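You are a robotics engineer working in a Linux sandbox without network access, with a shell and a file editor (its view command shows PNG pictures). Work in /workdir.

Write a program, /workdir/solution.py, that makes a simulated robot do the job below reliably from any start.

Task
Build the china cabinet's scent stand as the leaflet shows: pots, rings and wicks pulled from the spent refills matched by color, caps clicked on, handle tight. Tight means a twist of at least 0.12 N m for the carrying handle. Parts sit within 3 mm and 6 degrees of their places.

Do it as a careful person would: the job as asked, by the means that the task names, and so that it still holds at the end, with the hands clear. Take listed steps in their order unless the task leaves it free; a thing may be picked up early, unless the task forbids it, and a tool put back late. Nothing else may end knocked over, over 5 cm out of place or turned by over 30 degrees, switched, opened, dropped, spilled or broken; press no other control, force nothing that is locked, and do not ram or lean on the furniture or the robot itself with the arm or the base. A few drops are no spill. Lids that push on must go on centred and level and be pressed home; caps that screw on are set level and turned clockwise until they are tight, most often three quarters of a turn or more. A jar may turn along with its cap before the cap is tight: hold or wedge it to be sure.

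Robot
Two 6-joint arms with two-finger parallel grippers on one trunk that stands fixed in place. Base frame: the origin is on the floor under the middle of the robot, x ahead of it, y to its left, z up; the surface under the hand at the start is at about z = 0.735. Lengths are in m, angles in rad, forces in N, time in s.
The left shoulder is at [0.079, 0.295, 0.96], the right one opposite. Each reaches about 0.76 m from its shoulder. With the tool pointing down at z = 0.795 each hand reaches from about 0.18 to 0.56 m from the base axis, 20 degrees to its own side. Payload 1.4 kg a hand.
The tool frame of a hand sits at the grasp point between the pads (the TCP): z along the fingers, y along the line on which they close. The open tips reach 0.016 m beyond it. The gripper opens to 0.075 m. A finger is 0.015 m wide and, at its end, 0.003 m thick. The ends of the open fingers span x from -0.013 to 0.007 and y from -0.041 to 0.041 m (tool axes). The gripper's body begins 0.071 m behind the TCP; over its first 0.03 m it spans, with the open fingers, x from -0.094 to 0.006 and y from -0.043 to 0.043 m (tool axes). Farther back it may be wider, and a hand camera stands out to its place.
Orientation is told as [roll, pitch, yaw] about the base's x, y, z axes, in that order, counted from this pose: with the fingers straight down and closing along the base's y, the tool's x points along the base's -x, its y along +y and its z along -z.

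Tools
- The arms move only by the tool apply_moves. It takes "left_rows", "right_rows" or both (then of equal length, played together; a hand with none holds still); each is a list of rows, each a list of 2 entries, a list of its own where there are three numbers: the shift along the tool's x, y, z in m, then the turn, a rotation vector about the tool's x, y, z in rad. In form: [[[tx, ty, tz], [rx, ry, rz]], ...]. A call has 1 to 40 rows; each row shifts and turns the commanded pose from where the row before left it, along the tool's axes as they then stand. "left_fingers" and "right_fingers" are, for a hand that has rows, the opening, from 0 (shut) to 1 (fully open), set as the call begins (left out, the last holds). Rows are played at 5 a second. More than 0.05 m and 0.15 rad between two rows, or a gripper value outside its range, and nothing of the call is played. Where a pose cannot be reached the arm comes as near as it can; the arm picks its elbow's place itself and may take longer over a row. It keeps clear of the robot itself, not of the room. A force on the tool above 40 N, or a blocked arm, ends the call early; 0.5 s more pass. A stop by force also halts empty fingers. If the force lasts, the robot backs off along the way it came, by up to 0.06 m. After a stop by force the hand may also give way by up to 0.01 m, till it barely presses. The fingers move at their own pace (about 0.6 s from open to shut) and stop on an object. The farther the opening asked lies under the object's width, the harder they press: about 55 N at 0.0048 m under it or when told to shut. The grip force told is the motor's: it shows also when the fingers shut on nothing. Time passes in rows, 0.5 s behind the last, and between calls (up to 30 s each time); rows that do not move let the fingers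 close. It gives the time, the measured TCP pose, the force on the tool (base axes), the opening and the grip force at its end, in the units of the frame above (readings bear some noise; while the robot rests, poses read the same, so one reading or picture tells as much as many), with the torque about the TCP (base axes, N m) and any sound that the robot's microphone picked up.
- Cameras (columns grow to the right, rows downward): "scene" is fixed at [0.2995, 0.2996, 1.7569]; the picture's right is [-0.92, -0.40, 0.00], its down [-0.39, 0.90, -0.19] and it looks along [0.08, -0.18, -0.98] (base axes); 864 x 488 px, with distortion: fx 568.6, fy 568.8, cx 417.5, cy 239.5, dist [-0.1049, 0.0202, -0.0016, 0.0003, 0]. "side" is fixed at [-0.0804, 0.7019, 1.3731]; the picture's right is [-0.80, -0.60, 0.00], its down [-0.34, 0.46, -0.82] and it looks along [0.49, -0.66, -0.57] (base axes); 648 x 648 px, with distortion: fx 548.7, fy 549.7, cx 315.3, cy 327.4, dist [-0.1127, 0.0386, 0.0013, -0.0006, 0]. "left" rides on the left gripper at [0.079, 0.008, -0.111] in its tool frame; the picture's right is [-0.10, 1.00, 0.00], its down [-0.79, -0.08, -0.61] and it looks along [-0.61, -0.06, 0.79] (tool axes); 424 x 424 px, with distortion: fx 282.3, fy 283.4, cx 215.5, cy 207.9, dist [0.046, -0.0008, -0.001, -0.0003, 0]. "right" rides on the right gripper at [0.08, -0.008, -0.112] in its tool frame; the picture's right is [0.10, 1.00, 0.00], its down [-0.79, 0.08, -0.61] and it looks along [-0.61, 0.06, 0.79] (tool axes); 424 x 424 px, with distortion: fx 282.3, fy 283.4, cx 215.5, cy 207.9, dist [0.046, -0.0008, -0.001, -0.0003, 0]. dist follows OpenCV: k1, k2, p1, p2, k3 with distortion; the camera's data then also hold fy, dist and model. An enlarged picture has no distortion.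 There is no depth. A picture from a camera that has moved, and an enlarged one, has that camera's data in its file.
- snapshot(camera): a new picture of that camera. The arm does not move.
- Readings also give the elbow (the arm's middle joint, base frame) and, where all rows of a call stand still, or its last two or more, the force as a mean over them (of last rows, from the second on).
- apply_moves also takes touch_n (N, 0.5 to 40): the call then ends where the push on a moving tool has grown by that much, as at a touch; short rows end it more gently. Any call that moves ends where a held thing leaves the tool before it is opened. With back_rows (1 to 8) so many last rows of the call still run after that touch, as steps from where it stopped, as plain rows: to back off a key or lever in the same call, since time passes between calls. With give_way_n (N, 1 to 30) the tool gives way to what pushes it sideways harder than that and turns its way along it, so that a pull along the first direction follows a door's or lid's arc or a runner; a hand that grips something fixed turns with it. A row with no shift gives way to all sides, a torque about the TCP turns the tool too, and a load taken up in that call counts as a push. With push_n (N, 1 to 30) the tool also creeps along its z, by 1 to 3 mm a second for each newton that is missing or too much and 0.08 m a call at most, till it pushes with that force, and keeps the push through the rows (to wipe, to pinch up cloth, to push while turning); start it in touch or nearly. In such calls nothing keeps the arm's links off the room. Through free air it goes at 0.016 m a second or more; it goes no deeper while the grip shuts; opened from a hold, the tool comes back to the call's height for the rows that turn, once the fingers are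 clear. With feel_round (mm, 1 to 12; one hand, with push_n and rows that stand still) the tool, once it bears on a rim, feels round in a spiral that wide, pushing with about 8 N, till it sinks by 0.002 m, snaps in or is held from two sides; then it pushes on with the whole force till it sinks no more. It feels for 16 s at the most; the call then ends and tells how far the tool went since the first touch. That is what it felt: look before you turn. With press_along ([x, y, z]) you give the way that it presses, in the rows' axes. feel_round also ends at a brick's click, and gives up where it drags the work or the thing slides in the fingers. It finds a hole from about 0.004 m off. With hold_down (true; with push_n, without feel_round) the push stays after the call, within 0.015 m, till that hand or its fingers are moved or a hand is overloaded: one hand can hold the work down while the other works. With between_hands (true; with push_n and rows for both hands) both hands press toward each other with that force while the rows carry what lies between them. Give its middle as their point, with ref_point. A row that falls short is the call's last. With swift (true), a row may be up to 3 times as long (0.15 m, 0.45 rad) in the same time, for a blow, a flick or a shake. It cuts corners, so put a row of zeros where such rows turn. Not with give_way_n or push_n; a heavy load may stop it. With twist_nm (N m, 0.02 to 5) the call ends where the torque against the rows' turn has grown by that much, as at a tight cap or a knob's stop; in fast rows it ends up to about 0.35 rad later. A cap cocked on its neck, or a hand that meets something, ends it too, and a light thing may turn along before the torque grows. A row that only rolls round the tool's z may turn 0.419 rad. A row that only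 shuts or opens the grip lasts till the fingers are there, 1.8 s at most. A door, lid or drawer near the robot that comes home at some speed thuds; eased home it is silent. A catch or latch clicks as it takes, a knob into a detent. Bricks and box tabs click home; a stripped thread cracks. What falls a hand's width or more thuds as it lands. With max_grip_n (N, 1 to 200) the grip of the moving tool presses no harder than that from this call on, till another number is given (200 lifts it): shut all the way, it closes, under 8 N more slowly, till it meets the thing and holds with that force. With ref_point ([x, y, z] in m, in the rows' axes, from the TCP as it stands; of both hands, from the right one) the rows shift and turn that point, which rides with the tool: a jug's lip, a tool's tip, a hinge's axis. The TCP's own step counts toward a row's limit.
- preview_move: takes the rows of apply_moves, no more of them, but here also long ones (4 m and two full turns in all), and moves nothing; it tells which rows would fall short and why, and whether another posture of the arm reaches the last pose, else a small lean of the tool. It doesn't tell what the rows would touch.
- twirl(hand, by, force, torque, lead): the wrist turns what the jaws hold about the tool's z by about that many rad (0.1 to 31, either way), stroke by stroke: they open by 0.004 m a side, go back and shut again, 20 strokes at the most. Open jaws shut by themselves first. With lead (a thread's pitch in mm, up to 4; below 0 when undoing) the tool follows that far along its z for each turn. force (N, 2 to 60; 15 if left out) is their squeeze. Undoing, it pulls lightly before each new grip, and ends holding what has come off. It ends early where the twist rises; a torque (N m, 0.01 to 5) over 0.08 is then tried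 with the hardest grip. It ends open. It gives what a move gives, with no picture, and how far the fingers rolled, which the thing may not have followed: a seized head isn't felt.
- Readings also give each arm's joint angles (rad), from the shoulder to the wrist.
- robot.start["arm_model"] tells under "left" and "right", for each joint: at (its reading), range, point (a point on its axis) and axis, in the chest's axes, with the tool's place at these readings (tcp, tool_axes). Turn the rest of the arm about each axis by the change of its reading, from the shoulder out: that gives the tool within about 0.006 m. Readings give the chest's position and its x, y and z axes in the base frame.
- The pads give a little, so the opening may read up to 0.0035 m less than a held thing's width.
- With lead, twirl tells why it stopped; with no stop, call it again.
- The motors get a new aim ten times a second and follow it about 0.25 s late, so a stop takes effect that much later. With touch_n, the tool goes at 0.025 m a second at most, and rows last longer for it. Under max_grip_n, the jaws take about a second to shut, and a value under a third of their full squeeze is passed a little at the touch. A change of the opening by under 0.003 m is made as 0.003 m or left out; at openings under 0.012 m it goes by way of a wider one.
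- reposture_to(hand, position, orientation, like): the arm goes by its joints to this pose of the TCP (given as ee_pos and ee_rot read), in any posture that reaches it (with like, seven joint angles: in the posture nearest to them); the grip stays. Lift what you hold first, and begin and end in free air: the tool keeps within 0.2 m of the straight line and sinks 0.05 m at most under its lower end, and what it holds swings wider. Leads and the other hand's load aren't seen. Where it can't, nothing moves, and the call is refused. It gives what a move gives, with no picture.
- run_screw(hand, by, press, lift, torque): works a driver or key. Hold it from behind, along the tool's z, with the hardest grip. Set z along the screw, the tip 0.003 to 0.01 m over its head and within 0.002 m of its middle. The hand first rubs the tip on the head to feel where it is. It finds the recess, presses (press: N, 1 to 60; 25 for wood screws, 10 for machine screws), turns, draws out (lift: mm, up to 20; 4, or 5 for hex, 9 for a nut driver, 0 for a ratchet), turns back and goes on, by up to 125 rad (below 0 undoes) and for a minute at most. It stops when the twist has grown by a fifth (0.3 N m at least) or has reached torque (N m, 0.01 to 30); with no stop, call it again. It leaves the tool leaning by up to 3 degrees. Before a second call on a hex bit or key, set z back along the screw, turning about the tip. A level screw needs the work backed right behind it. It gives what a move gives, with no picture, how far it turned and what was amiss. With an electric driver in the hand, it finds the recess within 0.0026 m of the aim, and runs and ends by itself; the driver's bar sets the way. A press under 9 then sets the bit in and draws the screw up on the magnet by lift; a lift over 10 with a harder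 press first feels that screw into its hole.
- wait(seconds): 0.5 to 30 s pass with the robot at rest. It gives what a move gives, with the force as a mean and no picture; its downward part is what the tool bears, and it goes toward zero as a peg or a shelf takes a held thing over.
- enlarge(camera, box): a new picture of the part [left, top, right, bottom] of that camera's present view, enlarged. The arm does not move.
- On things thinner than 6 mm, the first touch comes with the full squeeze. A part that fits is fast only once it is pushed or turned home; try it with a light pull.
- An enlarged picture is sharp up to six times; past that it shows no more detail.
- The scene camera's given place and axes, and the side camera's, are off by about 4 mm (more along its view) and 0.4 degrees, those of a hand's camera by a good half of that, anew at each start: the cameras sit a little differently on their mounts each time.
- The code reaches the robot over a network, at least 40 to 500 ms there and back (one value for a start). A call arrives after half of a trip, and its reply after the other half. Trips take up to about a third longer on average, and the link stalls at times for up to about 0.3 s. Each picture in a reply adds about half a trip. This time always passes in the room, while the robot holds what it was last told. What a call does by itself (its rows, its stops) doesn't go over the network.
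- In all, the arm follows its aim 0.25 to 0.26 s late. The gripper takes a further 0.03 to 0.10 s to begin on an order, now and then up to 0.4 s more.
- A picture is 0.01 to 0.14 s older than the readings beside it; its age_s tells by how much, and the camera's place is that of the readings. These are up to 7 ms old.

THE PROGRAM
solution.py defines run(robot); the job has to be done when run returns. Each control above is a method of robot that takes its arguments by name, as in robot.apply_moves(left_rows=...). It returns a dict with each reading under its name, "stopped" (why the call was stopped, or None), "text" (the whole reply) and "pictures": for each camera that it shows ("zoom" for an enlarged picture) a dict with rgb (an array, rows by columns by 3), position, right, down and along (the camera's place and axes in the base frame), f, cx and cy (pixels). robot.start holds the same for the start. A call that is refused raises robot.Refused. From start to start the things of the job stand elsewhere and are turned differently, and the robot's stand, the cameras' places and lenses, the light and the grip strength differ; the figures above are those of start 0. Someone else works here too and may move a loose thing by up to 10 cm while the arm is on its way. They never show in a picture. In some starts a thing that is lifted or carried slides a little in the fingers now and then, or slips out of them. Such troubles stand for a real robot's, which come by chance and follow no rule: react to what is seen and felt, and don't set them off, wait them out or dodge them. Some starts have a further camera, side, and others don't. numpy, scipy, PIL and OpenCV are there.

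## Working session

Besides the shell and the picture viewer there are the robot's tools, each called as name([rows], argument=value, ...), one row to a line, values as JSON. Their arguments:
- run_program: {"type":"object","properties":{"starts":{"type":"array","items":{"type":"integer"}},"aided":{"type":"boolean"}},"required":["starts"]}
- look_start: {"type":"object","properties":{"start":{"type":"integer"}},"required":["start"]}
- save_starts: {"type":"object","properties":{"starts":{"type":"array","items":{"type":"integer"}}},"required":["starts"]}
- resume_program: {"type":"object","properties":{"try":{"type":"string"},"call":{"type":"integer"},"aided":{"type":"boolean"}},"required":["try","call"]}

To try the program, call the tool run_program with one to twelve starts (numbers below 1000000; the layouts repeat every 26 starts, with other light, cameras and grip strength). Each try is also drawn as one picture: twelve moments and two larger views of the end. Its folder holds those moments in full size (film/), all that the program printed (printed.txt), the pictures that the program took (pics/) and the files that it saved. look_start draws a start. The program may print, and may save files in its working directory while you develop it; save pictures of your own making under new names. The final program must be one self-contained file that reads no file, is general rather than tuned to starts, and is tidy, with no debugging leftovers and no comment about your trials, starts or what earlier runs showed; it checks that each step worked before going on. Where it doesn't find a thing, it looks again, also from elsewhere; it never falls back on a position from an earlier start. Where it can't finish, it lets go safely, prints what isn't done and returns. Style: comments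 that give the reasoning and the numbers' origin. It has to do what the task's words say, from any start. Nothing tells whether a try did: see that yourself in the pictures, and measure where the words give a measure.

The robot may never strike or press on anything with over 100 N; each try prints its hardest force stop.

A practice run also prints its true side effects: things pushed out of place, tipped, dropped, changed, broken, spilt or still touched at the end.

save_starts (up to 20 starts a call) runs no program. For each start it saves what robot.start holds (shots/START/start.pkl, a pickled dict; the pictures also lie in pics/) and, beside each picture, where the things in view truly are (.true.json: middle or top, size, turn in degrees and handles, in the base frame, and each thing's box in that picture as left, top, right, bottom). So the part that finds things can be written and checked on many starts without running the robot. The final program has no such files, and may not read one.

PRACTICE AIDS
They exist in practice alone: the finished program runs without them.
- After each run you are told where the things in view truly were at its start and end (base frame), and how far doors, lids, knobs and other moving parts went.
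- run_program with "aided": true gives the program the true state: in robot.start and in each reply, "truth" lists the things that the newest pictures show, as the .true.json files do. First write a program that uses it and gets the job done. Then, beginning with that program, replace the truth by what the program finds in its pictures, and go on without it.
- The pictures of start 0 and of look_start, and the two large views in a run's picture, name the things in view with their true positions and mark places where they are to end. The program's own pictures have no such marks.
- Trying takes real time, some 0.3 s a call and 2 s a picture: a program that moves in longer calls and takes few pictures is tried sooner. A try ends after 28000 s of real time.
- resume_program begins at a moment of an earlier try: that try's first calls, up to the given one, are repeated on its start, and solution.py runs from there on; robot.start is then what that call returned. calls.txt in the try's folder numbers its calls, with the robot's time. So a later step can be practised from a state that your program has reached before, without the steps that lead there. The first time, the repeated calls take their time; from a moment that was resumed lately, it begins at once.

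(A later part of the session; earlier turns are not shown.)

```bash
cd /workdir; cat src/g_job.py
```

```text
# -------------------------------------------------------------------- the job

# Heights of a part's foot: the wick's over the refill's and the pot's, the handle's over the plate before it is turned.
WICK_IN_REFILL, WICK_IN_POT, HANDLE_ON_STUD = 0.005, 0.008, 0.007
SIDE_GRIP = Pose(UP * 0.018, hand_down(np.pi, np.pi / 2))  # the helping hand on a refill's body
ORDER = ("yellow", "purple", "red", "green")  # the far rings first, so that no hand reaches over a part
TIGHT = 0.12  # N m, as the task asks
HANDLE_OPENING = 0.046  # 9 mm a side round the knob, to go back for the next stroke
THREAD = 4  # turns of 1 mm each, as the stud shows them
# The lean that suits each part's seat best, and the most it may have. At 10 degrees the push on
# a cap passes through the wrist's soft joint instead of bending it.
SEAT_LEANS = {POT: (17, 52), REFILL: (23, 52), WICK: (23, 52), BOTTLE: (20, 52), CAP: (10, 33), HANDLE: (20, 33),
              CAPPED: (17, 52)}
# The leans at which the handle's foot reaches the edge of the hand camera's view, and has left it.
FOOT_AT_EDGE, FOOT_HIDDEN = 30 * DEG, 38 * DEG

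SETBACKS = Trouble, ValueError, cv2.error  # the last two come of a picture with too little in it to work on


class Job:
    """The steps of the work. Each raises Trouble where its check fails."""

    def __init__(self, robot):
        self.arms = Arm(robot, "left"), Arm(robot, "right")
        self.arms[0].other, self.arms[1].other = self.arms[::-1]
        self.room = Room()
        self.eyes = Eyes(robot, self.room, self.arms)
        self.stale = True  # whether things may have moved since the last survey
        self.trying = None  # the tool's pose for the grasp or the seat that is under way
        self.seat = None  # where the part goes that is being put on the stand
        note('job', self)

    # ---- getting about

    def travel(self, arm, target, opening=None):
        goal = arm.joints_for(target) if isinstance(target, Pose) else target
        if goal is None:
            raise Trouble(f"out of the {arm.name} arm's reach")
        if opening is not None and abs(opening - arm.width) > 0.004:
            arm.grip(opening)
        way = Space(self.room, arm).route(arm.q, goal, arm.width, arm.load)
        if way is None:
            raise Trouble(f"no clear way for the {arm.name} arm")
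        arm.follow(way, 0.75 if arm.thing else 1)

    def park(self, arm):
        """Out of the way; what the hand holds stays as upright as it is."""
        if not arm.parked:
            pitch = np.clip(arm.q[1:4].sum() - arm.rest[1:3].sum(), Q_LOW[3], Q_HIGH[3])
            self.travel(arm, np.r_[arm.rest[:3], pitch, arm.q[4:]] if arm.thing else arm.rest)

    def viewpoint(self, arm, target, yaw, lean, back, height):
        """Takes the open hand over a point, as near to it as the arm reaches."""
        self.park(arm.other)
        out = np.arctan2(*(target - arm.base)[[1, 0]])
        R = turn(heading(out + np.pi / 2) * -lean) @ hand_down(out + yaw)
        places = [Pose(target - heading(out) * (back + more) + UP * height, R) for more in np.arange(0, 0.4, 0.02)]
        self.travel(arm, next((p for p in places if arm.joints_for(p, 0.03) is not None), places[0]), FULL_OPENING)

    def calibrate(self, arm):
        """Six looks at the bare stand, with the wrist turned differently each time."""
        stand, views, found = self.room.stand, [], 0
        for yaw, lean, back in ((0, 0.15, 0.06), (0.9, 0, 0.09), (1.5, 0.1, 0.1), (0, 0.55, 0.12), (-0.9, 0, 0.09),
                                (-1.5, 0.1, 0.1)):
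            self.viewpoint(arm, stand.p, yaw, lean, back, 0.17)
            views.append(arm.look())
            if len(views) in (1, 3):
                arm.find_fingers(views)
            found += arm.locate(views[-1], stand_edges, stand, start=lambda v, p: ring_shift(v, stand, p)) is not None
        note('cal', arm, found, views)
        if found < 4:
            raise Trouble(f"the {arm.name} hand's camera does not find the stand")
        arm.grey = self.eyes.mat_grey(views[0])

    def survey(self):
        """Finds all loose things anew, with the arms out of the scene camera's view."""
        room = self.room
        for arm in self.arms:
            if room.leaflet:
                self.park(arm)
            elif not arm.parked:  # the hands start well above everything and go up and out from there
                arm.follow(np.linspace(arm.q, arm.rest, 30))
        top = self.eyes.overview()
        if room.leaflet:
            self.eyes.check_stand(top)
        else:
            self.eyes.find_fixtures(top)
        if not self.busy():  # what a hand holds may be meant for one of the pots
            self.eyes.check_pots(top)
        room.missing += [t for t in room.loose if not t.perched]
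        room.loose = [t for t in room.loose if t.perched]
        self.eyes.find_parts(top)
        if room.missing:
            self.eyes.find_parts(self.eyes.overview(), on_stand=any(t.pose for t in room.missing))
        self.stale = False
        note('survey', self)

    def seek(self, solid, colour=None):
        """The loose things of a kind; if the scene camera shows none, the hands go looking."""
        def found():
            return [t for t in self.room.loose if t.solid is solid and colour in (None, t.colour)]

        for arm, y in product(self.arms, (0.05, 0.3)):
            if not found() and not arm.thing:
                self.viewpoint(arm, self.room.mat([0, arm.side * y, 0]), 0, -0.3, 0.05, 0.25)
                self.eyes.find_parts(from_above(arm.look()))
        if not found():
            raise Trouble(f"the {Thing(solid, None, colour)} is nowhere to be seen")
        return found()

    # ---- taking and setting down

    def fetch(self, things, seat, errand, under=()):
        """Takes the handiest of these things, for its seat or for a move toward it."""
        best, most = np.array(SEAT_LEANS[things[0].solid]) * DEG
        wary = FOOT_AT_EDGE if things[0].solid is HANDLE else np.inf  # rather than lean more, it is moved first
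        leans = [(4 * (lean - best) ** 2 + 2 * MOVE * (lean > wary), lean) for lean in LEANS if abs(lean) <= most]
        things = sorted(things, key=lambda t: min(norm(t.middle - arm.base) for arm in self.arms) - t.upright)
        # If none can be taken, what has fallen within the open fingers' 4 cm of the handiest is laid elsewhere.
        fallen = [t for t in self.room.loose if t.away and not t.upright and t not in things
                  and t.solid.distance(t.pose.inv()(things[0].pose(things[0].solid.skin))).min() < 0.04]
        for thing in things + fallen:
            planner = Planner(self.room, self.arms, thing, under)
            move = planner.laying([])[1] if thing in fallen else planner.first_move(seat, leans)
            if move:
                way, tool = move
                note('plan', self, thing, way, tool)
                if way.rest:
                    errand = partial(self.set_down, rest=way.rest)
                return self.pick(way.arm, thing, tool, errand)
        for thing in things:
            stroke = not thing.upright and Planner(self.room, self.arms, thing).raking()
            if stroke:
                return self.rake(thing, *stroke)
        raise Trouble(f"the {things[0]} is out of reach")

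    def rake(self, thing, arm, tool, stroke):
        """Lays the fingers on a thing with a newton or two and draws it toward the robot."""
        expected, self.stale = thing.middle, True
        self.park(arm.other)
        self.travel(arm, tool + (UP * 0.025 + stroke), RAKE_OPENING)
        with suppress(Trouble):  # the fingers may hide too much of it
            self.eyes.inspect(arm, thing)
        tool = tool + flat(thing.middle - expected)
        note('rake', arm.name, thing, expected, thing.middle, tool.z)
        arm.go(tool + UP * 0.025, 0.01)
        arm.go(tool + UP * -0.008, 0.006)
        arm.shift(stroke, 0.006)
        arm.shift(UP * 0.035)

    def pick(self, arm, thing, tool, errand):
        """Takes a thing from the table, unless a close look calls for another plan."""
        expected, self.trying = copy.copy(thing), tool
        perched, thing.perched = thing.perched, False
        least, most, opening = jaws_for(thing.solid, thing.pose.inv() @ tool)
        self.park(arm.other)
        self.travel(arm, tool.back(STAND_OFF), opening)
        self.eyes.inspect(arm, thing)
        self.eyes.check_colour(thing)
        was, now = (pose(UP * expected.pose.inv()(tool.p)[2]) for pose in (expected.pose, thing.pose))
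        # The grasp follows the thing; one that lies or leans in its whole turn, or at need in its heading only.
        axes = expected.pose.z, thing.pose.z
        turns = [swing(*axes)] if angle_between(thing.pose.z, UP) > 6 * DEG else []
        turns += [EYE if thing.upright else swing(*map(flat, axes))]
        options = []
        for (cost, R), spin, less in product(enumerate(turns), span(8 * DEG, 4 * DEG), (0, 0.003)):
            option = tool.moved(np.r_[now - was, turn_of(turn(UP * spin) @ R)], was).back(less)
            tips = option(whole_hand(FINGER_CORNERS, [ZERO], opening))
            rise = max((self.room.ground(tips, 0.005) + 0.0025 - tips[:, 2]).max(), 0)
            options.append((0.3 * cost + 10 * abs(spin) + 500 * less + 100 * rise, option + UP * rise))
        _, tool = plan_pick(Space(self.room, arm, [thing]), options, opening)
        if tool is None or thing.colour != expected.colour or angle_between(thing.pose.z, expected.pose.z) > 45 * DEG:
            note('replan', thing, tool is None)
            self.room.shunned.append(self.trying)
            return
        self.close_in(arm, tool)
        if thing.solid is WICK and not thing.upright:  # it is so thin that the tips have to bear on the ground
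            arm.shift(UP * -0.010, 0.004)
        self.stale = True
        self.clasp(arm, thing, errand, least, most)
        self.room.loose.remove(thing)
        thing.away = True
        arm.shift(UP * (ENTRY[thing.solid][1] if perched else LIFT), 0.012)

    @staticmethod
    def close_in(arm, tool):
        arm.go(tool.back(0.025))
        arm.go(tool, 0.01)
        arm.settle(tool, 1.0 * MM, tries=3)

    @staticmethod
    def clasp(arm, thing, errand, least, most):
        """Shuts the fingers and checks their opening, which the pads' give puts up to 3.5 mm off."""
        held = arm.pose.inv() @ thing.pose
        arm.grip(0)
        note('clasp', None, arm, thing, held)
        if not least - 0.004 < arm.width < most + 0.004:
            raise Trouble(f"the fingers shut to {arm.width / MM:.1f} mm on the {thing}")
        if arm.width < least + 0.002:  # the pads have brought its axis midway between them
            at = held.inv().p[2] * UP
            R = swing(held.z, held.z * [1, 0, 1]) @ held.R
            held = Pose(held(at) * [1, 0, 1] - R @ at, R)
        arm.thing, arm.held, arm.errand, arm.setbacks = thing, held, errand, 0

    def let_go(self, arm, more=0.013):
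        arm.thing, self.stale = None, True
        arm.grip(arm.width + more)
        arm.shift(-STAND_OFF * arm.pose.z, 0.015)

    def set_down(self, arm, rest):
        """Carries the tool to `rest` and there sets the held thing on the ground."""
        thing = arm.thing
        self.park(arm.other)
        self.travel(arm, rest + UP * 0.03)
        if (rest @ arm.held).z[2] > 0.9:
            self.eyes.in_hand(arm)
            level = rest.moved(np.r_[ZERO, turn_of(swing((rest @ arm.held).z, UP))], rest.p)
            if plan_place(Space(self.room, arm), [(0, level + UP * 0.002)], *arm.load)[1]:
                rest = level
        skin = (rest @ arm.held)(thing.solid.skin)
        rest = rest + UP * (self.room.ground(skin) - skin[:, 2]).max()
        arm.go(rest + UP * 0.008, 0.01)
        arm.go(rest + UP * -0.003, 0.004)
        thing.pose = rest @ arm.held + flat(arm.pose.p - rest.p)
        self.room.loose.append(thing)
        self.let_go(arm)
        note('down', self, arm, thing)

    def put_aside(self, arm):
        """Sets the held thing down on any free spot: standing, or else the way it hangs."""
        thing, planner = arm.thing, Planner(self.room, self.arms, arm.thing)
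        hanging = Pose(R=(arm.pose @ arm.held).R)
        hanging = hanging + -(flat(hanging.z) * thing.solid.height / 2 + UP * hanging(thing.solid.skin)[:, 2].min())
        level = lying(thing.solid, ZERO, 0, thing.solid.height / 2)
        level = [level.spun(spin) for spin in SPINS if abs((level.spun(spin) @ arm.held.inv()).R[2, 1]) < 0.12]
        for poses in ([Pose()] * (thing.solid is not WICK), level, [hanging]):
            def there(spot):
                options = [option for pose in poses for option in round_axis(Pose(spot), pose @ arm.held.inv())]
                return plan_place(planner.spaces[arm], options, *arm.load)

            _, rest = cheapest(planner.spots(arm), there, 2)
            if rest:
                return self.set_down(arm, rest)
        raise Trouble(f"no room to set the {thing} down")

    # ---- putting a part on the stand

    def insert(self, arm, seat, under=(), spins=SPINS, slants=(0,)):
        """Lowers the held part on to its seat. Where it stops on the rim instead, it is lifted and
        tried a little nearer or farther, the direction that one camera judges worst."""
        entry, hover = ENTRY[arm.thing.solid]
        self.park(arm.other)
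        options = [(12 * abs(slant), tool.moved(np.r_[ZERO, slant * tool.R[:, 1]], seat(UP * 0.85 * entry)))
                   for _, tool in round_axis(seat, arm.held.inv(), spins) for slant in slants]
        _, tool = plan_place(Space(self.room, arm, under), options, *arm.load, hover)
        if tool is None:
            raise Trouble(f"held like this, the {arm.thing} can't be brought to its place")
        self.seat, self.trying, seat = seat, tool, tool @ arm.held
        self.travel(arm, tool + hover * seat.z)
        self.eyes.sight_stand(arm)
        for offset in np.array([0, 0, 2, -2, 4, -4]) * MM:
            seen = self.eyes.in_hand(arm)
            if not seen or arm.thing.solid is HANDLE and angle_between(arm.held.z, -UP) > FOOT_HIDDEN:
                raise Trouble(f"the {arm.thing} has shifted in the fingers")
            aim = seat + offset * unit(flat(tool.R[:, 0]))
            above = aim.back(-entry - 0.005) @ arm.held.inv()
            arm.go(above, 0.01)
            self.eyes.sight_stand(arm)
            arm.settle(above, point=arm.held.p)
            note('above', self, arm, aim)
            height = self.lower(arm, aim, entry - np.array([0, 4, 8, 13]) * MM)
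            note('lowered', self, arm, aim, height)
            if height < entry - 4 * MM:
                return aim
            arm.shift(UP * max(hover - entry, 0.02), 0.01)
        raise Trouble(f"the {arm.thing} does not go in")

    @staticmethod
    def lower(arm, seat, heights):
        """Lowers the held part's foot step by step down the seat's axis; tells how high it stays."""
< truncated lines 283-364 >

        def surcharge(option):
            place, yaw, tilt = option
            bottle = Pose(place, turn(UP * -arm.side * yaw * DEG) @ turn([0, -tilt * DEG, 0]))
            mine = bottle.spun(np.pi / 2 - np.arctan2(facing[1], facing[0])) @ held.inv()
            theirs = bottle @ SIDE_GRIP
            stations = [(arm, mine + 0.085 * bottle.z, 0.04, None), (arm.other, theirs.back(STAND_OFF), 0.065, None),
                        (arm, mine, 0.04, (REFILL, held)), (arm.other, theirs, 0.065, None)]
            postures = list(takewhile(lambda q: q is not None, (s[0].joints_for(s[1], 0.05) for s in stations)))
            if len(postures) < len(stations):
                return NOTHING
            gap = min(spaces[s[0]].gap(q, *s[1:]) for q, s in zip(postures, stations))
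            return sum(map(awkwardness, postures)) / 2 + narrowness(gap - 0.015), (mine, theirs)

        options = [(cost + (tilt * DEG) ** 2, (place, yaw, tilt)) for cost, place in zip(costs, room.mat(places))
                   for yaw in (70, 90, 110) for tilt in (0, 15, 30)]
        _, meeting = cheapest(options, surcharge)
        if meeting is None:
            raise Trouble("the hands have no room to meet")
        return meeting

    def pull_wick(self, arm):
        """Hands the bottle to the helper and draws the wick out: 56 mm of it are inside, so 85 mm clear the neck."""
        refill, helper = arm.thing, arm.other
        self.park(helper)
        if not self.eyes.in_hand(arm):
            self.check_bottle(arm)
        mine, theirs = self.plan_meeting(arm, arm.held)
        side_grip = (mine @ arm.held).inv() @ theirs
        self.travel(arm, mine)
        self.eyes.in_hand(arm)
        refill.pose = expected = arm.pose @ arm.held
        self.travel(helper, (expected @ side_grip).back(STAND_OFF), 0.068)
        self.eyes.inspect(helper, refill, 2 * DEG)
        refill.pose = expected + (refill.pose(side_grip.p) - expected(side_grip.p))
        self.close_in(helper, refill.pose @ side_grip)
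        errand = partial(self.take_back, meeting=helper.q, grip=arm.held.inv())
        self.clasp(helper, refill, errand, LOW_GRIPS[REFILL][1], LOW_GRIPS[REFILL][1])
        start, arm.heard = arm.pose.p, ""
        try:
            arm.shift(0.085 * refill.pose.z, 0.006)
        finally:
            note('pull', self, arm)
            if "pop" in arm.heard or not (arm.lost or helper.lost or norm(arm.pose.p - start) < 0.06):
                self.part(arm)

    def part(self, arm):
        """From here on the refill is two things, of which this hand has the wick."""
        refill = arm.thing
        refill.solid = BOTTLE
        arm.thing, arm.errand, arm.setbacks = Thing(WICK, refill.pose, refill.colour), self.insert_wick, 0
        arm.held = arm.held @ Pose(UP * WICK_IN_REFILL)

    def check_bottle(self, arm):
        """A refill that doesn't show in the hand may be down to its bare wick."""
        refill, held, setbacks = arm.thing, arm.held, arm.setbacks
        self.part(arm)
        if self.eyes.in_hand(arm):
            self.room.missing.append(refill)
            raise Trouble(f"the {refill} has fallen off its wick")
        refill.solid = REFILL
        arm.thing, arm.held, arm.errand, arm.setbacks = refill, held, self.pull_wick, setbacks
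        raise Trouble(f"the {refill} has shifted in the fingers")

    def take_back(self, helper, meeting, grip):
        """The helper's level hold can't set the bottle down, so the other hand takes it by its top."""
        bottle, arm = helper.thing, helper.other
        grip, width = Pose(UP * GRIPS[bottle.solid][0], grip.R), GRIPS[bottle.solid][1]
        there = helper.true_at(meeting) @ helper.held @ grip
        self.travel(arm, there.back(STAND_OFF) + UP * 0.02, jaws_for(bottle.solid, grip).opening)
        self.travel(helper, meeting)
        self.eyes.in_hand(helper)
        bottle.pose = expected = helper.pose @ helper.held
        arm.go((expected @ grip).back(STAND_OFF))
        self.eyes.inspect(arm, bottle, 4 * DEG)
        self.close_in(arm, bottle.pose @ grip)
        self.clasp(arm, bottle, self.put_back if bottle.solid is BOTTLE else self.pull_wick, width, width)
        self.let_go(helper, 0.025)

    def put_back(self, arm):
        """Stands a refill where and how it stood, or as nearly so as there is room for."""
        self.park(arm.other)
        options = [(min(20 * spin ** 2, 20) + 100 * norm(shift), (arm.thing.home + shift).spun(spin) @ arm.held.inv())
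                   for spin in span(np.pi, 8 * DEG) for shift in [ZERO, *(0.025 * spokes(6))]]
        _, rest = plan_place(Space(self.room, arm), options, *arm.load)
        if rest is None:
            return self.put_aside(arm)
        refill = arm.thing
        self.set_down(arm, rest)
        refill.away = False

    # ---- the handle

    def plan_stroke(self, arm, held, seat):
        """The longest clockwise turn that the arm can give the handle, as spins from first to last."""
        space, spins = Space(self.room, arm, [self.room.placed(HANDLE)], other=False), np.arange(360, -360, -6) * DEG
        tools = [seat.spun(spin) @ held.inv() for spin in spins[:60]]
        postures = [arm.joints_for(tool, 0.08) for tool in tools]
        free = [q is not None and space.gap(q, tool, HANDLE_OPENING) > 0.004 for q, tool in zip(postures, tools)] * 2
        runs = [(next((n for n in range(36) if not free[i + n]), 36), i) for i in range(60)]
        length, first = max(runs)
        return spins[first:first + length]

    def start_handle(self, arm):
        """Sets the handle on the stud. From then on it is never lifted: the stand would come along."""
        seat = self.room.stand + UP * HANDLE_ON_STUD
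        spins = self.plan_stroke(arm, arm.held, seat)
        if len(spins) < 8:
            raise Trouble("no room to turn the handle")
        self.insert(arm, seat, spins=spins[:max(len(spins) // 3, 4)])  # enough choice to look between two pots
        arm.thing.pose = seat
        self.room.built.append(arm.thing)
        arm.thing = None
        self.screw(arm, arm.held.inv(), spins)

    def resume_handle(self):
        """Takes hold of the handle where it stands on the stud."""
        seat = self.room.placed(HANDLE).pose
        grips = [grip_pose(HANDLE, lean) for lean in LEANS[1:7]]
        plans = [(self.plan_stroke(arm, grip.inv(), seat), arm, grip) for arm in self.arms for grip in grips]
        spins, arm, grip = max(plans, key=lambda plan: min(len(plan[0]), 25) + 5 * plan[2].z[2] ** 2)
        if len(spins) < 8:
            raise Trouble("no room to turn the handle")
        tool = seat.spun(spins[len(spins) // 2]) @ grip
        self.park(arm.other)
        self.travel(arm, tool.back(STAND_OFF), HANDLE_OPENING)
        self.eyes.sight_stand(arm)
        self.close_in(arm, tool)
        arm.grip(0)
        if arm.width < 0.002:  # it has fallen off
            handle, self.room.turns = self.room.placed(HANDLE), 0.0
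            self.room.built.remove(handle)
            self.room.missing.append(handle)
        self.regrip_handle(arm)
        self.screw(arm, grip, spins)

    @staticmethod
    def regrip_handle(arm):
        arm.grip(0)
        if abs(arm.width - GRIPS[HANDLE][1]) > 0.004:
            raise Trouble("the fingers miss the handle")

    def screw(self, arm, grip, spins):
        """Turns the handle stroke by stroke, until it twice stops a twist well over the one asked for."""
        room, seat, stops = self.room, self.room.placed(HANDLE).pose, 0

        def spin_now():
            R = seat.R.T @ (arm.pose @ grip.inv()).R
            return spins.mean() + (np.arctan2(R[1, 0], R[0, 0]) - spins.mean() + np.pi) % (2 * np.pi) - np.pi

        def reading(spin):
            q = arm.joints_for(seat.spun(spin) @ grip, -0.1)
            if q is None:
                raise Trouble("the handle is out of reach")
            return forward(arm.base, q)[0]

        def aims(last, step, rise):
            first = spin_now()
            return [reading(spin) + offset + UP * (rise - min(room.turns, THREAD) * MM)
                    for spin in np.linspace(first, last, int(abs(first - last) / step) + 2)[1:]]

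        offset = arm.aim.p - reading(spin_now()).p  # with the few newtons down that keep the thread engaged
        last_turn = room.turns + 7
        while room.turns < last_turn:
            first = spin_now()
            try:
                # Slowly toward the end, as the arm runs on for a quarter of a second after a stop.
                step = 0.125 if room.turns < THREAD - 1 else 0.06
                arm.play(aims(spins[-1], step, 0), twist_nm=TIGHT * (1.6 + 0.4 * stops))
                stops = 0
            except Trouble as stop:
                if "torque" not in str(stop):
                    raise
                stops = 1 if first - spin_now() > 0.6 else stops + 1
            room.turns += (first - spin_now()) / (2 * np.pi)
            note('stroke', self, arm, room.turns * 2 * np.pi, stops)
            if stops == 2 and room.turns < THREAD - 1:
                raise Trouble("the handle jams")
            if stops == 2:
                room.tight = True
                return self.let_go(arm)
            arm.grip(HANDLE_OPENING)
            arm.play(aims(spins[0], 0.135, 0.004))
            self.regrip_handle(arm)
        raise Trouble("the handle does not come tight")

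    # ---- the order of work

    def undone(self):
        """The steps that are still open, in the leaflet's order, and last the bottles that have fallen or strayed."""
        room = self.room
        steps = [(solid, colour) for solid in (POT, WICK, CAP) for colour in ORDER]
        bottles = [t for t in room.loose + room.missing if t.solid is BOTTLE]
        strays = [(BOTTLE, t.colour) for t in bottles if t.away or not t.upright]
        return [step for step in steps if not room.placed(*step)] + [(HANDLE, None)] * (not room.tight) + strays

    def busy(self):
        """The arms that hold something; a wick goes first, as its hand has to take the bottle back."""
        return sorted((arm for arm in self.arms if arm.thing), key=lambda arm: arm.thing.solid is not WICK)

    def advance(self):
        """Does the next piece of work; False when there is none."""
        room = self.room
        for arm in self.busy():
            arm.errand(arm)
            return True
        if self.stale:
            self.survey()
        for arm in self.arms:
            if arm.grey is None:
                self.calibrate(arm)
        if not self.undone():
            return False
        solid, colour = self.undone()[0]
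        pot, wick = room.placed(POT, colour), room.placed(WICK, colour)
        about = [t.solid for t in room.loose + room.missing if t.colour == colour]
        if solid is BOTTLE:
            self.fetch(self.seek(BOTTLE, colour), self.seek(BOTTLE, colour)[0].home, self.put_back)
        elif solid is POT:
            self.fetch(self.seek(CAPPED if CAPPED in about else POT, colour), room.ring(colour), self.seat_pot)
        elif solid is WICK and WICK in about:
            self.fetch(self.seek(WICK, colour), pot.pose + UP * WICK_IN_POT, self.insert_wick, [pot])
        elif solid is WICK:
            self.fetch(self.seek(REFILL, colour), pot.pose, self.pull_wick, [pot])
        elif solid is CAP:
            self.fetch(self.seek(CAP), pot.pose + UP * CAP_ON_POT, self.cap_pot, [pot, wick])
        elif room.placed(HANDLE):
            self.resume_handle()
        else:
            self.fetch(self.seek(HANDLE), room.stand + UP * HANDLE_ON_STUD, self.start_handle)
        return True

    def recover(self):
        """Gets the hands clear after a setback and looks what has moved. What is still held gets
        one more chance in that grip; then it is set down, to be taken anew."""
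        self.stale = True
        self.room.shunned += [self.trying] if self.trying else []
        self.arms[0].call("wait", seconds=0.5)
        for arm in self.arms:
            thing, lost = arm.thing, arm.lost
            if lost or thing and thing is arm.other.thing and not arm.other.lost and arm.width > arm.other.width:
                arm.thing = None
            if lost and arm.other.thing is not thing:
                thing.pose = arm.pose @ arm.held
                over_seat = self.seat is not None and norm(flat(thing.pose.p - self.seat.p)) < 0.006
                thing.perched = over_seat and thing.solid is not HANDLE
                if thing.perched:  # it has fallen straight on to its seat, if it is anywhere on the stand
                    thing.pose = self.seat
                (self.room.loose if thing.perched else self.room.missing).append(thing)
        for arm in sorted(self.arms, key=lambda arm: arm.thing is not None):
            if not arm.parked:
                self.withdraw(arm)
        for arm in self.busy()[:1]:
            arm.setbacks += 1
            if arm.setbacks > (3 if arm.thing.solid in (WICK, BOTTLE) else 1):  # these two are awkward to take anew
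                arm.errand = self.put_back if arm.thing.solid is REFILL and arm.setbacks == 2 else self.put_aside
        self.survey()

    @staticmethod
    def withdraw(arm):
        """An empty hand opens and backs out; a full one goes straight up."""
        steps = [0.02 * UP] * 3
        if not arm.thing:
            arm.grip(min(arm.width + 0.015, FULL_OPENING) if arm.width > 0.002 else 0.04)
            steps = [-0.05 * arm.pose.z, 0.05 * UP]
        for step in steps:
            if arm.joints_for(arm.pose + step, 0.02) is not None:
                arm.shift(step)
            else:  # at the end of a joint's range the shoulder alone lifts it, by about 2 cm
                arm.follow(np.linspace(arm.q, arm.q - 0.05 * np.eye(6)[1], 3))

    def give_up(self):
        """Sets down what the hands still hold and gets them clear."""
        for arm in self.arms:
            for errand in (self.put_back, self.put_aside):
                with suppress(*SETBACKS):
                    if arm.thing and (arm.thing.solid in (REFILL, BOTTLE) or errand == self.put_aside):
                        errand(arm)
            with suppress(*SETBACKS):
                self.park(arm)


def run(robot):
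    job, fewest, tries = Job(robot), np.inf, 0
    while tries < 32:  # a step takes two to eight pieces of work if all goes well
        tries += 1
        try:
            if not job.advance():
                print("The scent stand is built.")
                return
        except SETBACKS as trouble:
            print(f"Setback: {trouble}.")
            tries += 1
            try:
                job.recover()
            except SETBACKS as trouble:
                print(f"Setback: {trouble}.")
        if len(job.undone()) < fewest:
            fewest, tries, job.room.shunned, job.room.refuted = len(job.undone()), 0, [], []
    job.give_up()
    print("Not done:", ", ".join(str(Thing(solid, None, colour)) for solid, colour in job.undone()))
```

```bash
cd /workdir; sed -n 280,368p src/g_job.py
```

```text
    @staticmethod
    def lower(arm, seat, heights):
        """Lowers the held part's foot step by step down the seat's axis; tells how high it stays."""
        def foot():
            return seat.inv()(arm.pose(arm.held.p))

        level = foot()[2]
        for height in heights:
            arm.shift(seat.R @ (UP * (height - level) - 0.5 * flat(foot())), 0.006)
            level = height
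        return foot()[2]

    def leave(self, arm, seat):
        arm.thing.pose = seat
        self.room.built.append(arm.thing)
        self.let_go(arm)

    def check_seated(self, arm, thing):
        """Looks from outside whether a part that was let go sits home."""
        seat = thing.pose
        self.eyes.sight_stand(arm)
        self.room.built.remove(thing)
        self.room.loose.append(thing)
        thing.perched = True
        self.eyes.inspect(arm, thing, 3 * DEG)
        note('left', self, arm, thing, seat)
        # A pot on its ring's rim is 7 mm too high; the camera tells heights to 2 or 3 mm.
        if norm((thing.middle - seat(UP * thing.solid.height / 2)) * [1, 1, 0.8]) > 0.004:
            raise Trouble(f"the {thing} does not sit home")
        thing.pose, thing.perched = seat, False
        self.room.loose.remove(thing)
        self.room.built.append(thing)

    def seat_pot(self, arm):
        pot, seat = arm.thing, self.room.ring(arm.thing.colour)
        self.insert(arm, seat)
        self.leave(arm, seat)
        self.check_seated(arm, pot)

    def insert_wick(self, arm):
        wick, pot = arm.thing, self.room.placed(POT, arm.thing.colour)
        seat = pot.pose + UP * WICK_IN_POT
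        # The mouth leaves it 4 mm each way, so at need it goes in on a slant and drops the rest of the way.
        aim = self.insert(arm, seat, [pot], slants=span(12 * DEG, 6 * DEG))
        self.lower(arm, aim, np.array([28, 16, 6][:1 if angle_between(aim.z, UP) > 3 * DEG else 3]) * MM)
        self.leave(arm, seat)
        self.check_seated(arm, wick)

    def cap_pot(self, arm):
        colour = next(c for c in ORDER if not self.room.placed(CAP, c))
        under = [self.room.placed(solid, colour) for solid in (POT, WICK)]
        seat, arm.heard = under[0].pose + UP * CAP_ON_POT, ""
        self.insert(arm, seat, under)
        if not self.press(arm):
            raise Trouble("the cap does not click")
        arm.thing.colour = colour
        self.leave(arm, seat)

    @staticmethod
    def press(arm):
        """Presses the held cap down, harder each time, until it is heard to snap on. The robot stops at 40 N."""
        rest = arm.aim
        for force in np.arange(8, 37, 4.0):
            if "snap" in arm.heard:
                break
            try:
                arm.play(arm.line(arm.straining(rest, -UP * force, arm.held.p), 0.008))
            except Trouble:  # the arm gives no more
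                break
            finally:
                note('press', None, arm, force)
        arm.play(arm.line(rest, 0.012))
        return "snap" in arm.heard

    # ---- the wicks: one hand lifts the refill by its wick, the other holds the bottle against the pull

    def plan_meeting(self, arm, held):
        """Where the helper holds the bottle's body, level from the far side, while the other hand
        has it from above. That is low over the bare mat and away from the table's edge, so that
        a bottle that falls can be stood up again. Leaning it a little spares both wrists."""
        room, facing = self.room, held.inv().R[:, 1]
        spaces = {a: Space(room, a, other=False) for a in self.arms}
        places = lattice(span(0.09, 0.03) - 0.03, span(0.24, 0.03), np.arange(0.1, 0.23, 0.025))
        clear = cdist(room.mat(places)[:, :2], spaces[arm].cloud[:, :2]).min(1)
        costs = 15 * np.maximum(-0.03 - places[:, 0], 0) + 15 * np.maximum(0.06 - clear, 0) + 5 * places[:, 2]

        def surcharge(option):
            place, yaw, tilt = option
            bottle = Pose(place, turn(UP * -arm.side * yaw * DEG) @ turn([0, -tilt * DEG, 0]))
```

```bash
cd /workdir; cat src/e_sight.py
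```

```text
# ---------------------------------------------------------------------- sight

AREA = np.array([[0.17, -0.55], [0.97, 0.65]])  # the part of the table that is searched
REACH = 0.76  # of an arm from its shoulder, as given
YAWS = np.arange(0, 360, 15) * DEG
ON_GROUND = spreads([0.01, 0.01, 1e-5], [1e-5, 1e-5, 0.1])
# The height on a part's axis of what catches the eye (mouth, collar, knob, colour), standing and lying.
EYE_CATCHERS = {POT: (0.06, 0.025), REFILL: (0.061, 0.066), BOTTLE: (0.061, 0.055), HANDLE: (0.12, 0.114),
                CAP: (0.035, 0.021), WICK: (0.08, 0.068), CAPPED: (0.086, 0.025)}
LIKELY = 0.58  # parts rate 0.65 to 0.95 from above, other things up to 0.6
Match = namedtuple("Match", "merit score pose look spot")  # the merit is the score less any doubt


def from_above(view, closer=()):
    """A view redrawn at 1 mm a pixel as if its camera looked straight down; the enlarged
    pictures in `closer` add detail. Each has its own exposure, which is evened out."""
    eye, size = view.pose.p, np.round((AREA[1] - AREA[0]) / MM).astype(int)
    grid = lattice(*(AREA[1, i] - np.arange(size[i]) * MM for i in (0, 1)), [MAT_Z]).reshape(*size, 3)
    coarse, seen = view.sample(view.pixel(grid), view.rgb), view.inside(grid, 1)
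    rgb = np.where(seen[..., None], coarse, np.median(view.rgb, (0, 1)).astype(np.uint8))
    for tile in closer:
        within = tile.inside(grid, 1) & seen
        fine = tile.sample(tile.pixel(grid), tile.rgb)[within]
        rgb[within] = np.clip(fine * (coarse[within].mean(0) / fine.mean(0)), 0, 255)
    cy, cx = (AREA[1] - eye[:2]) / MM
    f = (eye[2] - MAT_Z) / MM
    return View(dict(rgb=rgb, position=eye, right=-EYE[1], down=-EYE[0], along=-UP, f=f, cx=cx, cy=cy))


def grey_of(view, points):
    """The median colour at points of which most are on the bare mat."""
    return np.median(view.sample(view.pixel(points[view.inside(points)])[None])[0], 0)


def lying(solid, point, yaw, at):
    """The pose of a part on its side, with height `at` of its axis over a point on the ground."""
    R = turn(UP * yaw) @ turn([0, np.pi / 2, 0])
    return Pose(point + UP * solid.radius - R[:, 2] * at, R)


def ring_shift(view, stand, pivot):
    """First guess for a hand not yet calibrated: the turn about the camera that best lays
    the rings of the model on their colours. 40 px are 8 degrees."""
    shifts = lattice(span(40, 2.0), span(40, 2.0))
    blurred, score = cv2.GaussianBlur(view.smooth, (0, 0), 2.5), 0
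    for colour, corner in RING_CORNERS.items():
        hue = np.clip(blurred @ HUES[colour].astype(np.float32), 0, 40)
        for radius, sign in ((0.022, 1), (0.010, -1)):
            uv = view.pixel(stand(np.r_[corner, 0] * RING_OUT + radius * spokes(16) + 0.005 * UP))
            score = score + sign * view.sample(uv[None] + shifts[:, None], hue).sum(1)
    rotation = cross(unit(stand.p - view.pose.p), view.ray(view.pixel(stand.p) + shifts[np.argmax(score)]))
    return np.r_[cross(rotation, pivot - view.pose.p), rotation]


class Eyes:
    """Finds the things in the room, and the hands among them."""

    def __init__(self, robot, room, arms):
        self.robot, self.room, self.arms = robot, room, arms
        self.latest = None  # the clues of the last close look

    # ---- the whole table

    def overview(self):
        """The scene camera's view from above, made of enlarged tiles of about 1 mm a pixel that overlap by 6 %."""
        wide = picture(self.robot, "scene")
        uv = wide.pixel(lattice(*(np.arange(*AREA[:, i], 0.02) for i in (0, 1)), [MAT_Z]))
        limit = np.array([wide.width, wide.height])
        tile = limit * min(1, 1.1 * wide.f[0] * MM / wide.depth(UP * MAT_Z + [0.45, 0, 0]))
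        low, high = np.maximum(uv.min(0), 0), np.minimum(uv.max(0), limit)
        counts = np.ceil((high - low - 0.06 * tile) / (0.94 * tile)).astype(int)
        corners = lattice(*(np.linspace(low[i], high[i] - tile[i], counts[i]) for i in (0, 1))).clip(0, limit - tile)
        corners = [c for c in corners if ((uv > c) & (uv < c + tile)).all(1).mean() > 0.03]
        tiles = [picture(self.robot, "scene", [int(v) for v in (*c, *(c + tile))]) for c in corners]
        return from_above(wide, tiles)

    def find_fixtures(self, top):
        """The stand by its four rings, the mat round it, and the leaflet behind."""
        room = self.room
        clues = Clues(top, grey_of(top, lattice(np.arange(0.28, 0.58, 0.01), span(0.33, 0.01), [MAT_Z])), 4)

        def find(what, marks, edges, middle, yaws, half):
            shifts = lattice(span(half[0], 0.006), span(half[1], 0.006), [0])
            score, pose = clues.search(marks, [Pose(middle).spun(yaw) for yaw in yaws * DEG], shifts)
            fit = Fit(top, edges, pose, ON_GROUND, (6, 4, 3, 2))
            if score < 0.45 or fit.share < 0.35:
                raise Trouble(f"the {what} is not to be seen")
            return fit.pose

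        # The stand is sought wherever both hands can work on it, the leaflet on the table beyond that.
        room.stand = find("stand", stand_marks, stand_edges, [0.45, 0, PLATE_Z], np.arange(0, 360, 6), (0.2, 0.3))
        room.mat = find("mat", mat_marks, mat_edges, flat(room.stand.p) + UP * MAT_Z, span(10, 1), (0.1, 0.2))
        room.leaflet = find("leaflet", leaflet_marks, leaflet_edges, [0.74, 0, TABLE_Z], span(40, 2), (0.18, 0.35))

    def mat_grey(self, view):
        """The median colour of the mat; most of it is bare."""
        return grey_of(view, self.room.mat(lattice(span(0.14, 0.01), span(0.38, 0.01), [0])))

    def known(self, plate):
        """Clouds of points on all that is no missing part; of the stand, the plate or only the stud."""
        room, end, rise = self.room, 1.05 * LEAFLET_HALF * EYE[1], 1.4 * LEAFLET_RISE  # with its title and its prop
        return [room.stand(lattice(*[[-PLATE_HALF, PLATE_HALF]] * 2, [0]) if plate else STUD.skin),
                room.leaflet([end - 0.005 * EYE[0], -end - 0.005 * EYE[0], rise + end, rise - end]),
                *(t.pose(t.solid.skin) for t in room.things)]

    def spots(self, clues):
        """Pixels that catch the eye, on the table and within the arms' reach."""
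        catchy, spots = np.maximum(blur(clues.maps[BUSY], 6), 0.6 * blur(clues.maps[TINTED], 2.5)), []
        while catchy.max() > 0.45:
            v, u = np.unravel_index(catchy.argmax(), catchy.shape)
            cv2.circle(catchy, (int(u), int(v)), 22, 0, -1)
            spots.append((u, v))
        points = [clues.view.on_plane(uv, MAT_Z) for uv in spots]
        return [uv for uv, point in zip(spots, points) if self.room.mat.inv()(point)[0] > TABLE_EDGE
                and any(norm(flat(point - arm.base)) < REACH for arm in self.arms)]

    def match(self, clues, solid, uv, upright):
        """How well a standing or lying part explains a spot."""
        def best(poses, reach):
            shifts, matches = lattice(span(reach, 0.002), span(reach, 0.002), [0]), []
            for score, pose in (clues.search(solid.marks, [pose], shifts) for pose in poses):
                score *= clues.view.inside(pose(solid.skin)).mean()
                matches.append(Match(score - self.room.doubt(solid, pose), score, pose, (solid, upright), uv))
            return max(matches, key=lambda match: match.merit)

        at = EYE_CATCHERS[solid][not upright]
        point = clues.view.on_plane(uv, MAT_Z + (at if upright else solid.radius))
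        point[2] = min(self.room.ground(point, 4 * MM), PLATE_Z + RING_TOP * (not upright))
        match = best([Pose(point)] if upright else [lying(solid, point, yaw, at) for yaw in YAWS], 0.012)
        if not upright and solid.height > 0.07:  # a long part needs finer turns
            turns = np.outer(span(10 * DEG, 2 * DEG), np.r_[ZERO, UP])
            poses = [match.pose.moved(twist, match.pose(UP * at)) for twist in turns]
            match = best([self.room.resting(solid, pose) for pose in poses] if solid is HANDLE else poses, 0.008)
        return match

    def find_parts(self, top, on_stand=False):
        """Looks for what is missing. Look-alikes are sought together, the easiest first, and
        then shared out by shape, by hue, and by where each was last."""
        room = self.room
        note('top', self, top)
        clues = Clues(top, self.mat_grey(top), 1)
        spots = self.spots(clues)
        for kinds in ([POT, CAPPED], [REFILL, BOTTLE], [CAP, HANDLE], list(EYE_CATCHERS)):
            any_way = WICK in kinds  # the last round is for all that is still missing, however it lies
            wanted = [t for t in room.missing if t.solid in kinds]
            # Where something else stood that no hand has touched, that is what stands there.
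            others = [t.pose(t.solid.skin) for t in room.missing if t.solid not in kinds and t.pose and not t.away]
            plate = not on_stand and not any(t.away for t in wanted)  # what was carried may have fallen on it
            known = [top.outline(cloud) for cloud in self.known(plate) + others]
            looks = {t: t.looks(any_way) for t in wanted}
            matches = []
            for uv in spots:
                for solid, upright in product(kinds, (True, False)):
                    if any((solid, upright) in looks[t] for t in wanted) and not within(known, uv):
                        # A lying cap passes for a standing one, too; that saves trying every turn at every spot.
                        if upright or solid is not CAP or matches[-1].score > 0.5:
                            matches.append(self.match(clues, solid, uv, upright))
            matches.sort(key=lambda match: -match.merit)
            rows = []  # for each object, its best match as each wanted thing
            for _, score, pose, (solid, _), uv in matches:
                pixels = uv, top.pixel(pose(UP * EYE_CATCHERS[solid][1]))
                if score > LIKELY and not any(within(known, pixel) for pixel in pixels):
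                    note('found', solid, score, pose)
                    known.append(top.outline(pose(solid.skin)))
                    own = [m for m in matches if m.spot == uv or within(known[-1:], m.spot)]
                    none = Match(0, 0, pose, None, uv)
                    rows.append([next((m for m in own if m.look in looks[t]), none) for t in wanted])
            if rows:
                merits = [[m.merit + self.tint(clues, t.solid, m.pose, t.colour)
                           - (0.3 * norm(m.pose.p - t.pose.p) if t.pose else 0) for t, m in zip(wanted, row)]
                          for row in rows]
                for i, k in zip(*linear_sum_assignment(merits, maximize=True)):
                    if rows[i][k].score > LIKELY - 0.15:
                        wanted[k].found_at(rows[i][k].pose)
                        room.missing.remove(wanted[k])
                        room.loose.append(wanted[k])

    @staticmethod
    def tint(clues, solid, pose, colour):
        """How strongly a part's coloured zone shows a hue: about 1 in plain view."""
        points = pose(solid.coloured(pose.inv()(clues.view.pose.p)))
        if not len(points):
            return 0
        chroma = clues.view.sample(clues.view.pixel(points)[None], clues.chroma)[0].mean(0)
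        return min(norm(chroma) / 0.3, 1) * (unit(chroma) @ HUES[colour])

    # ---- close looks

    def unhidden(self, arm, but=None):
        """A test for Fit: which points neither a hand nor any other part hides."""
        parts = [(t.solid, t.pose, t in self.room.built) for t in self.room.things if t is not but]
        parts += [(a.thing.solid, a.pose @ a.held, False) for a in self.arms if a.thing and a.thing is not but]

        def shown(view, points):
            hidden = np.zeros(len(points), bool)
            for hand in self.arms:
                if hand is arm or but and hand.thing is but:
                    hidden |= hand.hides(view, points)
            for solid, pose, landmark in parts:
                margin, gap = OWN_SKIN if landmark else (MM, 0)
                hidden |= solid.hides(pose.inv()(view.pose.p), pose.inv()(points), margin, gap)
            return ~hidden

        return shown

    def stand_model(self, eye):
        """The edges of the stand and of the pots that sit in it."""
        pots = [self.room.stand.inv() @ t.pose for t in self.room.built if t.solid is POT]
        return np.vstack([stand_edges(eye)] + [posed_edges(POT.edges(pot.inv()(eye)), pot) for pot in pots])

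    def check_stand(self, top):
        """Follows the stand if it has been shifted or turned."""
        room = self.room

        def fit_from(pose):
            was = room.stand
            room.move_stand(pose)
            fit = Fit(top, self.stand_model, pose, ON_GROUND, (6, 4, 3, 2), shown=self.unhidden(None))
            room.move_stand(was)
            return fit

        def moved(fit):
            return norm(fit.pose.since(room.stand) * [1, 1, 1, 0, 0, PLATE_HALF]) > 1.5 * MM

        fit = fit_from(room.stand)
        if fit.share < 0.5 or moved(fit):  # someone may have moved it by up to 10 cm
            poses, shifts = [room.stand.spun(yaw) for yaw in span(np.pi, 4 * DEG)], span(0.12, 0.005)
            _, pose = Clues(top, self.mat_grey(top), 4).search(stand_marks, poses, lattice(shifts, shifts, [0]))
            # The pots hide the edges by where they were at a fit's start, so each fit is run again from its end.
            fit = max((fit_from(first.pose) for first in (fit, fit_from(pose))), key=lambda fit: fit.hits)
        note('check', self, fit)
        if fit.share > 0.4 and moved(fit):
            room.move_stand(fit.pose)

    def check_pots(self, top):
        """Sees whether each seated pot is still in its ring; what falls on one can knock it out."""
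        room, clues = self.room, Clues(top, self.mat_grey(top), 1)
        floor = np.vstack([radius * spokes(int(radius * 1500)) for radius in (0.004, 0.008, 0.012)])
        for pot in [t for t in room.built if t.solid in (POT, CAPPED)]:
            reads = clues.read(pot.pose(floor), np.arange(TINTED + 1)[:, None], ZERO[None])
            # Of this sum of edges, glints and colour, the bare marble makes 0.5 at most and a pot 0.8 or more.
            if reads[:WAYS].max(0).mean() + 3 * reads[[BUSY, TINTED]].max(0).mean() < 0.6:
                note('unseated', pot)
                room.unseat(pot)
            else:
                room.reseat(pot)

    def sight_stand(self, arm):
        """Finds the hand from the stand."""
        view = arm.look()
        before = snap(self, arm)
        shown = self.unhidden(arm)
        # The pots have half a millimetre of play, which is several pixels from close by.
        located = arm.locate(view, self.stand_model, self.room.stand, lambda v, p: shown(v, p) & (v.depth(p) > 0.085))
        note('stand', self, arm, view, located, before)
        if located is None:
            raise Trouble("the stand is not where it was")

    def close_look(self, arm, thing, pose, pivot, turns, shifts, spread):
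        """Finds a part near a pose: first among turns about the pivot and shifts, then by its edges.
        Gives the share of its edges that were found, and its pose."""
        solid, shown = thing.solid, self.unhidden(arm, thing)
        reach = np.abs(shifts).max() + 4 * MM
        view = arm.look((pose(solid.skin[::5])[:, None] + reach * BEVELS).reshape(-1, 3))
        clues = self.latest = Clues(view, arm.grey, 3)
        twists, spins = np.c_[0 * turns, turns], [0]
        if solid is CAP:  # its slots are the best that a mirror has to show, but their spin is not known
            spins, about = np.arange(6) * SLOT_PITCH / 6, np.r_[cross(pose.z, pivot - pose.p), pose.z]
            spread = spread + np.outer(about, about) * (5 * DEG) ** 2
        # Of matches that are about as good, the one nearest to what was expected.
        prior = np.linalg.inv(spread)
        distance = ((twists @ prior) * twists).sum(1)[:, None] + ((shifts @ prior[:3, :3]) * shifts).sum(1)
        guesses = []
        for spin, (twist, handicap) in product(spins, zip(twists, 0.015 * np.minimum(distance, 6))):
            scores = clues.rate(solid.close_marks, pose.spun(spin).moved(twist, pivot), shifts, shown)
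            k = (scores - handicap).argmax()
            guesses.append((scores[k] - handicap[k], spin, np.r_[shifts[k], twist[3:]]))
        guesses = sorted(guesses, key=lambda guess: -guess[0])[:3 * len(spins)]
        # A mirror's outline is faint, and what it reflects is often taken for it: the handle's size tells no distance.
        fits = [Fit(view, solid.close_edges, pose.spun(spin), spread, (8, 6, 4, 3, 2), pivot, shown, start,
                    ranging=solid is not HANDLE) for _, spin, start in guesses]
        fit = max(fits, key=lambda fit: fit.share - 0.01 * fit.twist @ prior @ fit.twist)
        note('close', self, arm, view, thing, pose, pivot, turns, shifts, spread, guesses[0][0], fits, fit)
        # A cap is so full of reflections that half of any model's edges find a partner on it.
        found = fit.share + min(guesses[0][0], fit.share + 0.3) > (1.34 if solid is CAP else 1.0)
        glimpse = fit.count < len(solid.close_edges(pose.inv()(view.pose.p))) / 6
        return (fit.share, fit.pose) if found and not glimpse else (0, None)

    def inspect(self, arm, thing, tilt=1 * DEG):
        """Looks at a part before the hand goes in. Its pose is then right as the hand has it."""
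        eye = (arm.pose @ arm.camera).p
        ahead = unit(thing.middle - eye)
        across = unit(cross(ahead, UP))
        # The scene camera and the hand may each be off by some millimetres; together, by 15 at the most.
        shifts = lattice(span(0.015, 0.0015), span(0.012, 0.0015), span(0.01, 0.01))
        shifts = shifts @ [across, cross(across, ahead), ahead]
        pose, handed = thing.pose, arm.other.thing is thing
        if thing.upright or handed:
            spread = spreads(np.array([6, 6, 4 if handed else 2]) * MM, tilt)
            guesses = [(pose, lattice(*[span(tilt, 6 * DEG)] * 2, [0]), spread)]
        else:  # it may lie level, or be propped on the mat's edge or on its neck; a stout part may be end for end
            level = span(24, 8)[:, None] * DEG * UP, spreads(np.array([6, 6, 2]) * MM, np.array([3, 3, 12]) * DEG)
            propped = lattice([-18, -9, 9, 18], span(24, 12)) * DEG @ [unit(cross(UP, pose.z)), UP]
            guesses = [(pose, *level), (pose, propped, spreads(np.array([8, 8, 4]) * MM, 12 * DEG))]
            guesses += [(pose.moved(np.r_[ZERO, np.pi * UP], thing.middle), *level)] * (thing.solid in (CAP, POT))
        best, found = 0, None
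        for pose, turns, spread in guesses:
            if best < 0.68:  # a better fit than that needs no second guess
                share, pose = self.close_look(arm, thing, pose, thing.middle, turns, shifts, spread)
                if share > best + 0.03:
                    best, found = share, pose
        if best < 0.5 and thing.upright and thing.away and not (handed or thing.perched):
            # What has slipped may stand askew, on the edge of the mat or the plate; the survey went by its top.
            top, spread = thing.pose(UP * EYE_CATCHERS[thing.solid][0]), spreads(np.array([6, 6, 3]) * MM, 12 * DEG)
            turns = lattice(*[span(18 * DEG, 6 * DEG)] * 2, [0])
            share, pose = self.close_look(arm, thing, thing.pose, top, turns, shifts, spread)
            found = pose if share > best + 0.1 else found
        if found is None:
            self.room.refuted.append(copy.copy(thing))
            raise Trouble(f"the {thing} is not where it was")
        thing.found_at(found)

    def check_colour(self, thing):
        """From above, a part's colour may have been hidden. The last close look settles it."""
        if thing.solid in (POT, REFILL):
            colour = max(HUES, key=lambda name: self.tint(self.latest, thing.solid, thing.pose, name))
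            twin = next((t for t in self.room.loose if t.solid is thing.solid and t.colour == colour), thing)
            thing.colour, twin.colour = twin.colour, thing.colour

    def in_hand(self, arm):
        """Finds how the held part sits. The pads leave it free to slide, and to turn about their line."""
        tool = arm.pose
        shifts = lattice(span(0.0075, 0.0015), [0], span(0.0075, 0.0015)) @ tool.R.T
        turns = span(12 * DEG, 2 * DEG)[:, None] * tool.R[:, 1]
        spread = spreads(np.array([2, 0.5, 2]) * MM, np.array([1.5, 3, 1.5]) * DEG, tool.R)
        _, pose = self.close_look(arm, arm.thing, tool @ arm.held, tool.p, turns, shifts, spread)
        if pose is not None:
            arm.held = tool.inv() @ pose
        return pose is not None
```

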